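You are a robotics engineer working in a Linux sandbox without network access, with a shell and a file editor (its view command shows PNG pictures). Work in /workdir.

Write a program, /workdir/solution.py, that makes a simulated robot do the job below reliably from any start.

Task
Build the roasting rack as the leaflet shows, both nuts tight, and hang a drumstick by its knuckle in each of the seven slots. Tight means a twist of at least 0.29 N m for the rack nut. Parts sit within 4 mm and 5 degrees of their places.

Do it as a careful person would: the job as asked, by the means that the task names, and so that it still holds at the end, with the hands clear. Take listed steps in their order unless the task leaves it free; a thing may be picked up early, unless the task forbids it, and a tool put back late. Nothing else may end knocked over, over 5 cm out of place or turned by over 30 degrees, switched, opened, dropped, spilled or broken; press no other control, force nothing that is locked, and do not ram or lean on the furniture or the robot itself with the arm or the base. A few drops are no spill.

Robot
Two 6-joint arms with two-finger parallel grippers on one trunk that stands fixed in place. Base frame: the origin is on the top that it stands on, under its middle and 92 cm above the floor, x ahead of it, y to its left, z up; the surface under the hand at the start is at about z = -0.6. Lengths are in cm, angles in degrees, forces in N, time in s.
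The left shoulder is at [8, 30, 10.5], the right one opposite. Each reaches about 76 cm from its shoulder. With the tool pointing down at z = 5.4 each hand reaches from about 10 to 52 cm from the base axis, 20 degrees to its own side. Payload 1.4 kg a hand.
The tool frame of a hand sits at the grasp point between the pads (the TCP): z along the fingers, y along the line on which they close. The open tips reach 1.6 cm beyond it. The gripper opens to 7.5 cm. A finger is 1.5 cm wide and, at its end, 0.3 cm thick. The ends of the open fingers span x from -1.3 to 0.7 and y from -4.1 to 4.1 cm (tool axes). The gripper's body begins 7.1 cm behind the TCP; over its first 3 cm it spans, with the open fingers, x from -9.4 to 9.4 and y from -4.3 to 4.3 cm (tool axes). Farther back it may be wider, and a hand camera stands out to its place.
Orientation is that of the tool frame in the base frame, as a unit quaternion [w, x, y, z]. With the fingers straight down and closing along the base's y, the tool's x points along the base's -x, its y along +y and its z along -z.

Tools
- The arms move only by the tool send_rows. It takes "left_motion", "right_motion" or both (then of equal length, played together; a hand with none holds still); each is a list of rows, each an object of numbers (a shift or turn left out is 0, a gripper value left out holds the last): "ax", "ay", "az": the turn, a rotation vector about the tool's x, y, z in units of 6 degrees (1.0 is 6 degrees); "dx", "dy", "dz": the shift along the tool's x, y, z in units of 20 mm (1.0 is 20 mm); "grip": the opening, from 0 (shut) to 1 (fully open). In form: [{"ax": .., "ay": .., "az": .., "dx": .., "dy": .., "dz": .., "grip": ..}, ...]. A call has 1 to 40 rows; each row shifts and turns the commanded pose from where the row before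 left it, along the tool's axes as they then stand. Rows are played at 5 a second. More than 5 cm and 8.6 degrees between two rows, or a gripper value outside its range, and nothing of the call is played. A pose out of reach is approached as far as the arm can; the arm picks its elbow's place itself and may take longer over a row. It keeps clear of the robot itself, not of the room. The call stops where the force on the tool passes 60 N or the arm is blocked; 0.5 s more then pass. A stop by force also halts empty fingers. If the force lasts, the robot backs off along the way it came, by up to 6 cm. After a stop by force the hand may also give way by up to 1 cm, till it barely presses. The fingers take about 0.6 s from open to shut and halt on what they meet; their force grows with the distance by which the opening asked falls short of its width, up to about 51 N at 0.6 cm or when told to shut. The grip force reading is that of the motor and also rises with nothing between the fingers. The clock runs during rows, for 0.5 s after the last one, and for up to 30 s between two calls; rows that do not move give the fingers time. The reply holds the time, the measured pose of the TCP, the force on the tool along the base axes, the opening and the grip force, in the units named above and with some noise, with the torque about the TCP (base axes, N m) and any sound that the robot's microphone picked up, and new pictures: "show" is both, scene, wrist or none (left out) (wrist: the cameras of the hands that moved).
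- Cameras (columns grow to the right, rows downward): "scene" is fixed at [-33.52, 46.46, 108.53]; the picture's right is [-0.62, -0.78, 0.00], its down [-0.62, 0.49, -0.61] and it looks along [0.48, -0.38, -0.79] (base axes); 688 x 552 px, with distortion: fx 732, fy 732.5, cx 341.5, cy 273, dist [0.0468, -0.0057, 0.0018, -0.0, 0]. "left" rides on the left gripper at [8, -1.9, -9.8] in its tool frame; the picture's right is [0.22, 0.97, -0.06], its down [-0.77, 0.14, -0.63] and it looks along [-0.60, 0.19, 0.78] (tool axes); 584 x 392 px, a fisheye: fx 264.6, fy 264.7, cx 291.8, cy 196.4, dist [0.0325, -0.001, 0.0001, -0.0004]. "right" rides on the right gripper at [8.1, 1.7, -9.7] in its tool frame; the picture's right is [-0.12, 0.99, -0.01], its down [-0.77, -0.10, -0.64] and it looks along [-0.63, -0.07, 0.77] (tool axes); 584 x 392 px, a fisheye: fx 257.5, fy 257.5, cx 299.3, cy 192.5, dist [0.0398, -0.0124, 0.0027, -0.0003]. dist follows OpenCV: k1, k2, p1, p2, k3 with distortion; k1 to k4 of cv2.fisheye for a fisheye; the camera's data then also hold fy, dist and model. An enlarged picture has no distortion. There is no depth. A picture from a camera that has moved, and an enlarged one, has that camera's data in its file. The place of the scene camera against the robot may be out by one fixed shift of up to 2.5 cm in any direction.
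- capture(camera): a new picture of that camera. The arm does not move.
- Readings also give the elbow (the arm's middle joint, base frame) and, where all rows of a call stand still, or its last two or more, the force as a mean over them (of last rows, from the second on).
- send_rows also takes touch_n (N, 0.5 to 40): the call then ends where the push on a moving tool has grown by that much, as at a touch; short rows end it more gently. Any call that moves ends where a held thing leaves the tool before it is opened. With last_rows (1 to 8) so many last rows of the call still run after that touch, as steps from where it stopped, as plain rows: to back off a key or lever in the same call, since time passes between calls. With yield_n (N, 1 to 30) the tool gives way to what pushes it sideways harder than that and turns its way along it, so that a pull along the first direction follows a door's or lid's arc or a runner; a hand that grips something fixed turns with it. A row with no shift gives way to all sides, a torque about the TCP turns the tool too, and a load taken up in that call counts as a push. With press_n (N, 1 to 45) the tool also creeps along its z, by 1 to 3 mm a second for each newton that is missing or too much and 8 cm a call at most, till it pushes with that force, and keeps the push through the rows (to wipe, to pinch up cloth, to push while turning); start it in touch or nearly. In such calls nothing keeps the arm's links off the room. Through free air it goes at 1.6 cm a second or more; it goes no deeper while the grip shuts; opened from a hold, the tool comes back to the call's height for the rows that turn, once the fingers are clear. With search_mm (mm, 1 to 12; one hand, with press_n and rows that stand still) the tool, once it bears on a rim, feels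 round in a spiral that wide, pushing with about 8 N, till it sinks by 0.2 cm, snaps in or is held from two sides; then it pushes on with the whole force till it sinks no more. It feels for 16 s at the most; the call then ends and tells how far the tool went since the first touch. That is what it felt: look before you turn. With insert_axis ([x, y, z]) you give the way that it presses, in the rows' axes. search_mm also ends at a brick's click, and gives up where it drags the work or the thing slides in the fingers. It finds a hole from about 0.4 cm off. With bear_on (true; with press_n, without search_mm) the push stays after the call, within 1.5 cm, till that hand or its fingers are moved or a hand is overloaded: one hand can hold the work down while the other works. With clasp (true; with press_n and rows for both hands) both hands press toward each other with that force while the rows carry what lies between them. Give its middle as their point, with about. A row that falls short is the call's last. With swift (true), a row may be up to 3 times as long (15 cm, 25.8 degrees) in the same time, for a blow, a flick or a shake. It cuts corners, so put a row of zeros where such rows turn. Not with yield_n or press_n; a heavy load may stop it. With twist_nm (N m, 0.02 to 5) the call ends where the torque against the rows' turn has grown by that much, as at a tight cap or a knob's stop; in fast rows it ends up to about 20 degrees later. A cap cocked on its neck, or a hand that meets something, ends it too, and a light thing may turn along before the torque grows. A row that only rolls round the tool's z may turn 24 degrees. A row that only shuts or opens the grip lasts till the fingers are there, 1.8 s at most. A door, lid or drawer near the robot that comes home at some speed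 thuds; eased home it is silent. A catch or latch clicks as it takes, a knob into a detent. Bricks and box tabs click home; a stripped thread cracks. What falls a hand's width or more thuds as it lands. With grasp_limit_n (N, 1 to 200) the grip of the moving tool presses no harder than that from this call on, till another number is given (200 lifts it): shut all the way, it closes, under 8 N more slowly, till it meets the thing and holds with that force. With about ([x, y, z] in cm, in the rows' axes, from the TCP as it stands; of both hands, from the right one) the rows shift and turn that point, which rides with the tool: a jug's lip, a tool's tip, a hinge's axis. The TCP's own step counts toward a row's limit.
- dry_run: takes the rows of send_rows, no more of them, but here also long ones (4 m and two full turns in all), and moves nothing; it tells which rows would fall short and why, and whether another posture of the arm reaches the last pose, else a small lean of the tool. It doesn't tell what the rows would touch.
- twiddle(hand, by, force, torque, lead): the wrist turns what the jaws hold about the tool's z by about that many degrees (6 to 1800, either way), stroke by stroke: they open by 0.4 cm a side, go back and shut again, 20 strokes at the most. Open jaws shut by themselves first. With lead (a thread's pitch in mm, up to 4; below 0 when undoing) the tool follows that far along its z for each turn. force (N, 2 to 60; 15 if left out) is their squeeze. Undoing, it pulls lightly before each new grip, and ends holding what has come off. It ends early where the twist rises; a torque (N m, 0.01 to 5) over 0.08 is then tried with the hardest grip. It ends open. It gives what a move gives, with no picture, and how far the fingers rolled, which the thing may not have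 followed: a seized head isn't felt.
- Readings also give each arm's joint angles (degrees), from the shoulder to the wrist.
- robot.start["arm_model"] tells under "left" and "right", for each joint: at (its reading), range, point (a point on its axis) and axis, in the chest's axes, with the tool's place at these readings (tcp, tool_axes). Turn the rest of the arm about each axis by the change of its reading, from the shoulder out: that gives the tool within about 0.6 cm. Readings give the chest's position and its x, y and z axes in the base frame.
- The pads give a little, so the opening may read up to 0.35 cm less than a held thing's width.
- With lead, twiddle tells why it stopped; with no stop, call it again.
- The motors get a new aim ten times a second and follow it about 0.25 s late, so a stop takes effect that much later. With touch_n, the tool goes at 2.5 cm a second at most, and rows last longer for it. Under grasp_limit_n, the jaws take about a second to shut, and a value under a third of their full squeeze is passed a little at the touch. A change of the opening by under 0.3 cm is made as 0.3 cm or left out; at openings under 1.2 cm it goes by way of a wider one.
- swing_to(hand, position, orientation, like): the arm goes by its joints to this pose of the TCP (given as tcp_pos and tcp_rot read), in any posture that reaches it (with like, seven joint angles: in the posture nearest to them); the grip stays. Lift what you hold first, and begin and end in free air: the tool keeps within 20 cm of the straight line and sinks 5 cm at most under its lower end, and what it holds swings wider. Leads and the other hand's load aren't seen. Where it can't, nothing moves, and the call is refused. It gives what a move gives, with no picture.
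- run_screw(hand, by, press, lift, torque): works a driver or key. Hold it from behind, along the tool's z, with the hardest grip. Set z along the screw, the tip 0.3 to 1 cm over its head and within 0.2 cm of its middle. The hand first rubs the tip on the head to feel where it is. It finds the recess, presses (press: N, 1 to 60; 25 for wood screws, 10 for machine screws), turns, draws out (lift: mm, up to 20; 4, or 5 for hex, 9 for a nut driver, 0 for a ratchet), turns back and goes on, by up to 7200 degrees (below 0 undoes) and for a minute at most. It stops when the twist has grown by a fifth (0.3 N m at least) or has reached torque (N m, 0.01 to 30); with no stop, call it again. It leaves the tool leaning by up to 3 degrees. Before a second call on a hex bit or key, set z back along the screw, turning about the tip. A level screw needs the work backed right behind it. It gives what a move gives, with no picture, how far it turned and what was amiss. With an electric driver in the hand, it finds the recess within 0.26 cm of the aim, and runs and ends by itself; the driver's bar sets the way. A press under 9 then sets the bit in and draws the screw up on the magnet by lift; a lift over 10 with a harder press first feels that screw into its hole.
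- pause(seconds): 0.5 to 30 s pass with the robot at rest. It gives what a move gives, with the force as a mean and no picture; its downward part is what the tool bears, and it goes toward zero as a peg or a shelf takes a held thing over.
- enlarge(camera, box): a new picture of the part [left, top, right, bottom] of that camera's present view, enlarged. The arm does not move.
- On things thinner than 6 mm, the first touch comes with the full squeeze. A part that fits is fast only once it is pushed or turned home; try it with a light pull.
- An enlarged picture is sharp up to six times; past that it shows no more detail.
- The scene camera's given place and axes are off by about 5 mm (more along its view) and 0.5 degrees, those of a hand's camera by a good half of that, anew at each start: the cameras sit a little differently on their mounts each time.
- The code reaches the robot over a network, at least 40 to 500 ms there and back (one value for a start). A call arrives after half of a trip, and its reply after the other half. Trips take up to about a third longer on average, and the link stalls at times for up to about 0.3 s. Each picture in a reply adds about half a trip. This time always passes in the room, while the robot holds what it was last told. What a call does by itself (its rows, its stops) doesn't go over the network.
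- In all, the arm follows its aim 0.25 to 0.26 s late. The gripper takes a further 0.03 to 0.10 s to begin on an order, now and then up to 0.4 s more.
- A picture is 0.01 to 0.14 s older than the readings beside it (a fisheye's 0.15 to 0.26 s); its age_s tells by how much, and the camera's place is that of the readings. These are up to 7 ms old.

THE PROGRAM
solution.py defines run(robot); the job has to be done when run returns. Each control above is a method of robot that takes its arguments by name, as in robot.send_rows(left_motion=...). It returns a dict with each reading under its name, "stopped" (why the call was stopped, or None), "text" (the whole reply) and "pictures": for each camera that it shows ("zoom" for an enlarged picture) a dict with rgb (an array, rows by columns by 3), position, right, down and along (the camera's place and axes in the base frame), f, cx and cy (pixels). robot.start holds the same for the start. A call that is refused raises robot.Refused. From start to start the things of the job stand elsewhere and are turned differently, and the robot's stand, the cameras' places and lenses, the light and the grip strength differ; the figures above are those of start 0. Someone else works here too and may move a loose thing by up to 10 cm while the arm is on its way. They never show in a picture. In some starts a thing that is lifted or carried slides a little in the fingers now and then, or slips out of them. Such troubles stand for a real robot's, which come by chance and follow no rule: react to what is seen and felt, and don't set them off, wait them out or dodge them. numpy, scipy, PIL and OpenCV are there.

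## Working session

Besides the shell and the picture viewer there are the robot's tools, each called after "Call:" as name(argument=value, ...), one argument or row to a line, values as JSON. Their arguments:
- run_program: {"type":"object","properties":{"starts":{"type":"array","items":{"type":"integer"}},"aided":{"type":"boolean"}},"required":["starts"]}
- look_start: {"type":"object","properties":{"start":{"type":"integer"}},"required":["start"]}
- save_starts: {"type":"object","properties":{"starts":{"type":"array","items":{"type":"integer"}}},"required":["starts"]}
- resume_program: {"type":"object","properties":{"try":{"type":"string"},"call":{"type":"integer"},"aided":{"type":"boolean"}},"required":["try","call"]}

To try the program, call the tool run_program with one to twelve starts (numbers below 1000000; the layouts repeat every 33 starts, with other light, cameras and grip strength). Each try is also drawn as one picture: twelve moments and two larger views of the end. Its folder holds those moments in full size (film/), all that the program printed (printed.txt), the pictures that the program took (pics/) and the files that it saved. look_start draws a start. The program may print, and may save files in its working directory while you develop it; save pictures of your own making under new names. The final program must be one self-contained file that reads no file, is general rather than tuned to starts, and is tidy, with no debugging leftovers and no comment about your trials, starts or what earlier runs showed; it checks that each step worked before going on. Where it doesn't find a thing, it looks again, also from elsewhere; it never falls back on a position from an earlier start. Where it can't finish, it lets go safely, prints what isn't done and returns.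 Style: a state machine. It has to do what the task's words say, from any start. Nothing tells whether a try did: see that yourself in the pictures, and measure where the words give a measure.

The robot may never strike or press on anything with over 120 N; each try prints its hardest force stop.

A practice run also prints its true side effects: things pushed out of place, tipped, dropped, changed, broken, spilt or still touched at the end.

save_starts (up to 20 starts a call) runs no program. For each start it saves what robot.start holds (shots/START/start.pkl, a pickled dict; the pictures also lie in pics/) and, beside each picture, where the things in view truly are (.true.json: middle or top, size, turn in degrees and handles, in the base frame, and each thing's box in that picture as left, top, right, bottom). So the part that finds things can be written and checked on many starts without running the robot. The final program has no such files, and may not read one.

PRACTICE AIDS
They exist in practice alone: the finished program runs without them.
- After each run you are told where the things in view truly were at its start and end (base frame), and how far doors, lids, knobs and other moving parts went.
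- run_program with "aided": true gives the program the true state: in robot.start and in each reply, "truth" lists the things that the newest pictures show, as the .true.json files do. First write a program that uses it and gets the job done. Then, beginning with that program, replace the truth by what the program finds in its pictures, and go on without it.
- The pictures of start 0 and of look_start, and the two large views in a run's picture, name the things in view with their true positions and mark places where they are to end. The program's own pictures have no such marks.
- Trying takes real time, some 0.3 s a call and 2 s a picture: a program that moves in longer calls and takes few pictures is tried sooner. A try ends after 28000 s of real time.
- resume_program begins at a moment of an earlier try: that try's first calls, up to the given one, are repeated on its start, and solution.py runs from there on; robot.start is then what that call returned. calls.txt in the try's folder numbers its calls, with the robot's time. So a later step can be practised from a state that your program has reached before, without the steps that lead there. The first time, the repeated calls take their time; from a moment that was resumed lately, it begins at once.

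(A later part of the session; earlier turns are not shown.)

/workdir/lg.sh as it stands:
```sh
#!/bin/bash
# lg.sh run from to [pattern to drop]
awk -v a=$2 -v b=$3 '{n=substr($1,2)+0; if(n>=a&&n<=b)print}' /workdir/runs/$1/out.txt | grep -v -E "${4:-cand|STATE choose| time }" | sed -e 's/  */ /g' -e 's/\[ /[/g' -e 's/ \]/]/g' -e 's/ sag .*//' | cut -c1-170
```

View /tmp/m.png

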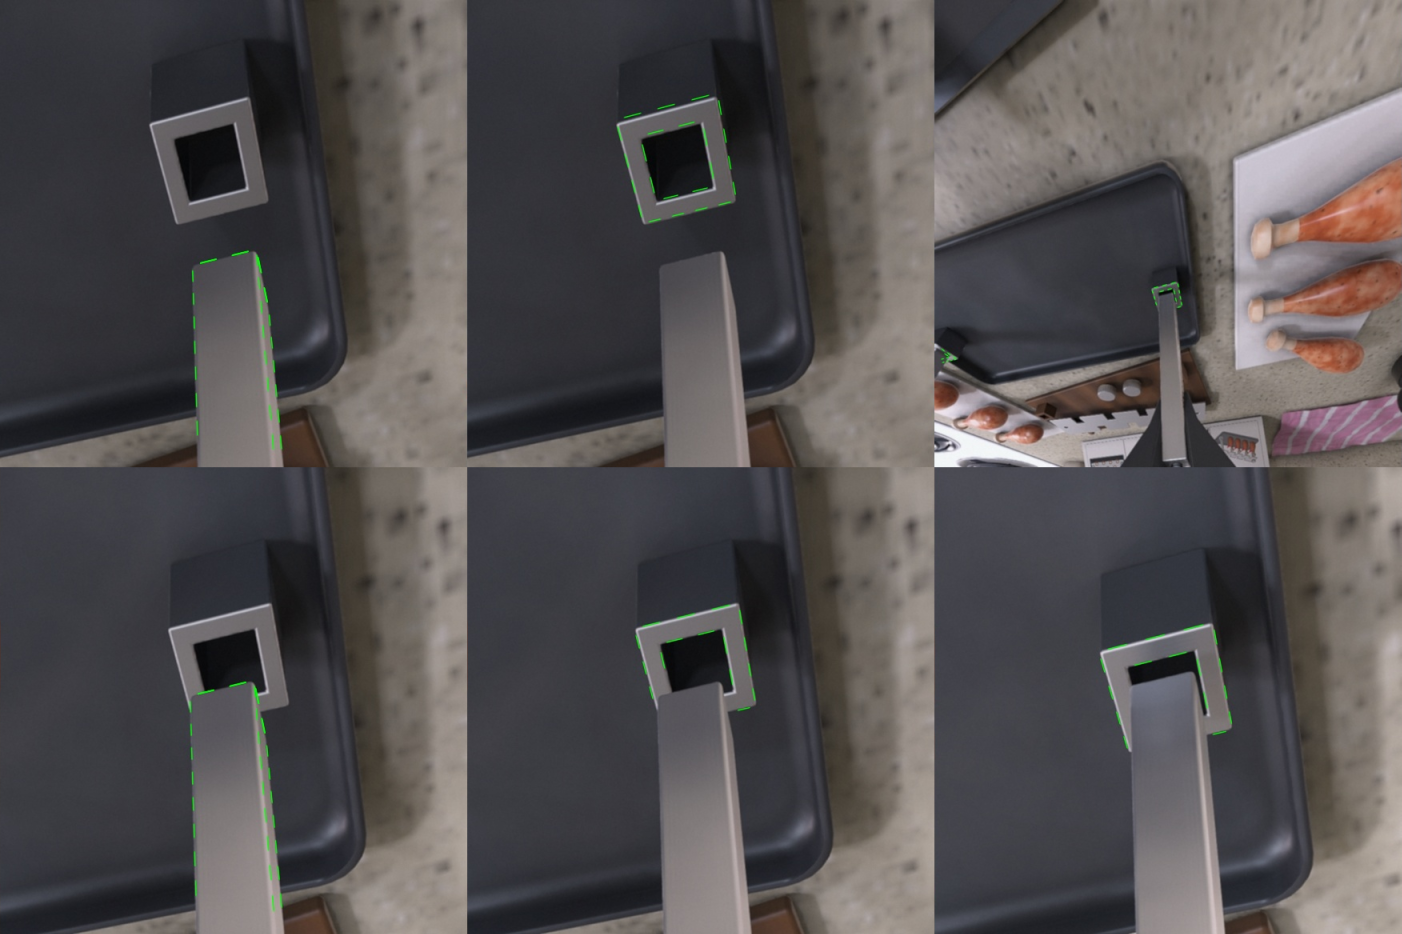

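```bash
cd /workdir && ./lg.sh 031_start98 40 101 'STATE choose| time |drumstick|rail' | grep -E "adopt|STATE|cand (post|nut).* 0\.[3-9][0-9] [-0-9.]*$" | cut -c1-90 | head -24; ./lg.sh 031_start98 340 570 'cand|STATE| time |circled|above|below|tray|miss \[' | cut -c1-120 | head -40
```

```text
[56] cand post [35.93 -22.2 0.59] [0. 0. 1.] 0.39 0.68 0.39
[56] cand post [37. -46.28 0.55] [-0. -0. 1.] 0.38 0.62 0.38
[56] cand post [39.45 19.64 0.67] [-0. -0. 1.] 0.21 0.32 -0.02
[56] adopt post [35.93 -22.2 0.59] [0. 0. 1.] 0.39 0.68
[56] adopt post [37. -46.28 0.55] [-0. -0. 1.] 0.38 0.62
[56] cand nut [35.94 -33.47 0.86] [-0. 0. 1.] 0.64 0.91 0.64
[56] cand nut [36.27 -29.36 0.86] [-0. 0. 1.] 0.62 0.91 0.62
[56] cand nut [21.38 -45.52 0.67] [0. -0. 1.] 0.25 0.44 0.22
[56] cand nut [22.14 -43.04 0.68] [0. 0. 1.] 0.18 0.34 0.16
[56] cand nut [26.69 -53.46 0.79] [0. 0. 1.] 0.19 0.38 0.15
[56] adopt nut [35.94 -33.47 0.86] [-0. 0. 1.] 0.64 0.91
[56] adopt nut [36.27 -29.36 0.86] [-0. 0. 1.] 0.62 0.91
[56] STATE search
[65] STATE search
[74] STATE search
[83] STATE search
[94] STATE search
[101] STATE stand_post
[344] fetch post [37.31 -46.25 0.54] right 1.05 z [0.34 0.02 -0.94]
[348] fit39 standing post [37.27 -45.93 0.54] d [-0.04 0.32 -0.] [-0.02 -0. -6.31] sup 0.32 0.17 82 L
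[348] TROUBLE stand_post the post is not where it was
[355] adopt post [19.31 -46.14 0.5] [-0. -0. 1.] 0.44 0.75
[355] fetch post [19.31 -46.14 0.5] right 0.56 z [0.64 -0.09 -0.77]
[360] fit40 standing post [21.33 -45.01 0.71] d [2.04 1.16 0.21] [-0.13 0.06 9.09] sup 0.70 0.42 77 L
[360] TROUBLE stand_post the post has moved
[360] fetch post [21.33 -45.01 0.71] right 0.98 z [0.01 -0.5 -0.86]
[364] fit41 standing post [21.55 -45.3 0.01] d [0.21 -0.28 -0.7] [-0.05 -0.04 -5.25] sup 0.87 0.48 82 L
[368] open -0.08 59.20
[375] fit42 post [24.14 -19.82 5.78] d [0.05 -0.04 -0.03] [0.09 1.04 -0.12] sup 0.82 0.58 175 LLLL
[394] fit45 post [24.2 -19.71 5.73] d [0.06 -0.02 -0.03] [-0.01 1.08 -0.04] sup 0.86 0.57 173 LLLL
[417] fit49 post [24.08 -19.66 5.89] d [0.06 -0.02 -0.03] [-0.04 1.12 -0.02] sup 0.84 0.58 173 LLLL
[437] fit52 post [24.35 -19.63 5.89] d [0.06 -0.02 -0.03] [-0.06 1.07 -0.01] sup 0.86 0.60 172 LLLL
[463] TROUBLE stand_post the post does not go in
[470] fetch post [21.55 -45.3 0.01] right 1.54 z [0.34 -0.03 -0.94]
[474] fit57 standing post [22.63 -47.01 -1.49] d [1.09 -1.69 -1.5] [-0.15 -0. -20.82] sup 0.35 0.18 96 -
[474] TROUBLE stand_post the post is not where it was
[478] adopt post [21.05 -47.12 2.9] [0.31 -0.94 -0.15] 0.49 0.81
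[478] ease post -13.67 -9.33 -0.51 [28.07 -26.54 3.4] [-0.65 -0.74 -0.15]
[478] fetch post [21.05 -47.12 2.9] right -0.51 z [0.06 0.18 -0.98]
[482] fit58 post [20.93 -46.83 3.06] d [-0.19 0.27 0.16] [-0. 0.01 -0.5] sup 0.84 0.64 96 -
[488] open -1.26 45.90
[488] TROUBLE stand_post the fingers have missed the post
[490] ease post -10.46 -9.08 -0.34 [21.39 -39.84 3.4] [0.2 0.97 -0.15]
[490] fetch post [20.93 -46.83 3.06] right -0.34 z [0.17 -0.15 -0.97]
[494] fit59 post [20.72 -46.46 2.68] d [-0.38 0.32 -0.38] [-0. 0.01 -1.1] sup 0.72 0.48 103 -
[501] open -0.08 59.80
[505] fit60 post [21.07 -39.53 6.35] d [-0.24 0.01 -0.25] [0.17 -4.76 0.37] sup 0.84 0.55 51 L
[509] TROUBLE stand_post no hand can move the post
[516] adopt post [20.93 -39.87 1.01] [0.2 0.98 0.01] 0.54 0.79
[516] fetch post [20.93 -39.87 1.01] right -0.09 z [0.03 -0.51 -0.86]
[521] fit61 post [20.98 -39.88 0.9] d [0.05 -0.01 -0.1] [0.02 -0.02 0.03] sup 0.87 0.54 95 L
[527] open 0.33 59.60
[527] TROUBLE stand_post the fingers have missed the post
[529] ease post -1.05 -0.77 0.58 [21.46 -39.95 1.14] [0.2 0.98 0.01]
[529] fetch post [20.98 -39.88 0.9] left 0.58 z [-0.01 -0.65 -0.76]
[534] fit62 post [20.43 -39.49 1.62] d [-0.54 0.39 0.75] [0.15 -0.07 -0.06] sup 0.68 0.42 117 -
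[541] open -0.08 59.70
[544] fit63 post [20.98 -39.89 4.67] d [-0.19 0. 0.47] [0.01 -0.74 -0.02] sup 0.72 0.34 57 -
```

```bash
cd /workdir && grep -n TROUBLE runs/031_start83/out.txt | head -5; n=$(grep TROUBLE runs/031_start83/out.txt | head -1 | sed 's/\[\([0-9]*\)\].*/\1/'); ./lg.sh 031_start83 $((n-22)) $((n+30)) 'cand|STATE| time |miss \[|fit.*nut|LLLLL' | cut -c1-120 | head -36
```

```text
727:[1232] TROUBLE hang_drumstick the drumstick is not where it was
995:[1377] TROUBLE hang_drumstick the right arm fell short
1003:[1386] TROUBLE hang_drumstick the right arm fell short
1065:[1451] TROUBLE hang_drumstick the drumstick does not go into its slot
1086:[1475] TROUBLE hang_drumstick no hand can move the drumstick
[1210] open -0.05 3.20
[1215] fit160 drumstick [10.07 -12.07 12.57] d [-0.06 0.01 -0.03] [-0.05 -0.22 -0.] sup 0.86 0.55 87 LL
[1215] upright 29.53 slant -0.80 tilt 0.01 way 352.57 30 0.14 1.60 [0.14 -0.03 1.23]
[1218] fit161 drumstick [14.66 -23.48 14.73] d [-0.03 0. -0.02] [0.02 -0.14 -0.] sup 0.78 0.46 118 LL
[1218] upright 32.24 slant 3.76 tilt 0.00 way 352.57 30 0.14 5.80 [0.22 -0.01 1.12]
[1218] fit162 rail [19.22 -14.96 13.55] d [0.31 -0.05 -0.] [-0.29 0.52 -0.07] sup 0.81 0.46 47 LL
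[1221] fit163 knuckle [16.56 -23.67 14.59] d [0.02 -0.01 0.02] [0.03 0.06 -0.02] sup 0.96 0.55 46 LL
[1221] fit164 rail [19.24 -14.86 13.54] d [0.01 0.1 -0.] [-0.02 0.28 -0.09] sup 0.87 0.58 52 LL
[1225] slid [-0.04 0. 0.11]
[1227] fit165 knuckle [18.74 -23.46 14.06] d [-0.02 -0.03 0.01] [0.02 0.7 -0.] sup 0.92 0.45 48 LL
[1227] held 2.02 0.41 tip 0.48 [0.23 -0.05 1.14] at [0.12 -1.66 0.57]
[1232] fit166 knuckle [17.51 -22.21 13.46] d [-1.02 1.15 -0.05] [1.04 2.63 0.] sup 0.35 0.19 40 L
[1232] TROUBLE hang_drumstick the drumstick is not where it was
[1246] seen nut 12.10 [12.04 0.15 0.1]
[1246] seen nut -12.10 [-12.03 0.15 0.08]
[1246] seen drumstick (-5.8, 1) [-5.83 1.99 -0.02]
[1246] seen drumstick (2.9, -1) [2.91 -1.84 0.06]
[1246] seen drumstick (0.0, 1) [-0.01 1.79 -0.03]
[1246] seen drumstick (5.8, 1) [5.81 1.79 -0.02]
```

```bash
cd /workdir && wc -l src/*.py && ls
```

```text
   225 src/arm.py
   319 src/cam.py
    21 src/cam0.py
    45 src/dv.py
    36 src/e1.py
    27 src/e10.py
    54 src/e11.py
    18 src/e12.py
    54 src/e13.py
    23 src/e14.py
    43 src/e2.py
    34 src/e3.py
    41 src/e4.py
    29 src/e5.py
    26 src/e6.py
    31 src/e7.py
    11 src/e8.py
    37 src/e9.py
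   141 src/find.py
   194 src/fit.py
    24 src/h1.py
    32 src/h2.py
    29 src/h3.py
   777 src/job.py
   129 src/kin.py
   234 src/plan.py
    19 src/rec.py
   217 src/room.py
  2870 total
a_.py
b.sh
ba.py
cal.py
creep.py
creep2.py
dev.py
drop.py
dry.py
dry.sh
ds.py
ed.py
feas.py
fv.py
ins.py
jq.py
lag.py
lay.py
lean.py
lg.sh
mkds.py
mont.py
off.py
pc.py
pics
plot.py
runs
sfm.py
shots
solution.py
src
src_ctx5_backup
src_ctx7_backup
src_ctx8_backup
start0
sup.py
t_fall.py
t_hold.py
t_k.py
t_n.py
t_tmp.py
t_tmp2.py
tf.py
tf.sh
v.py
```

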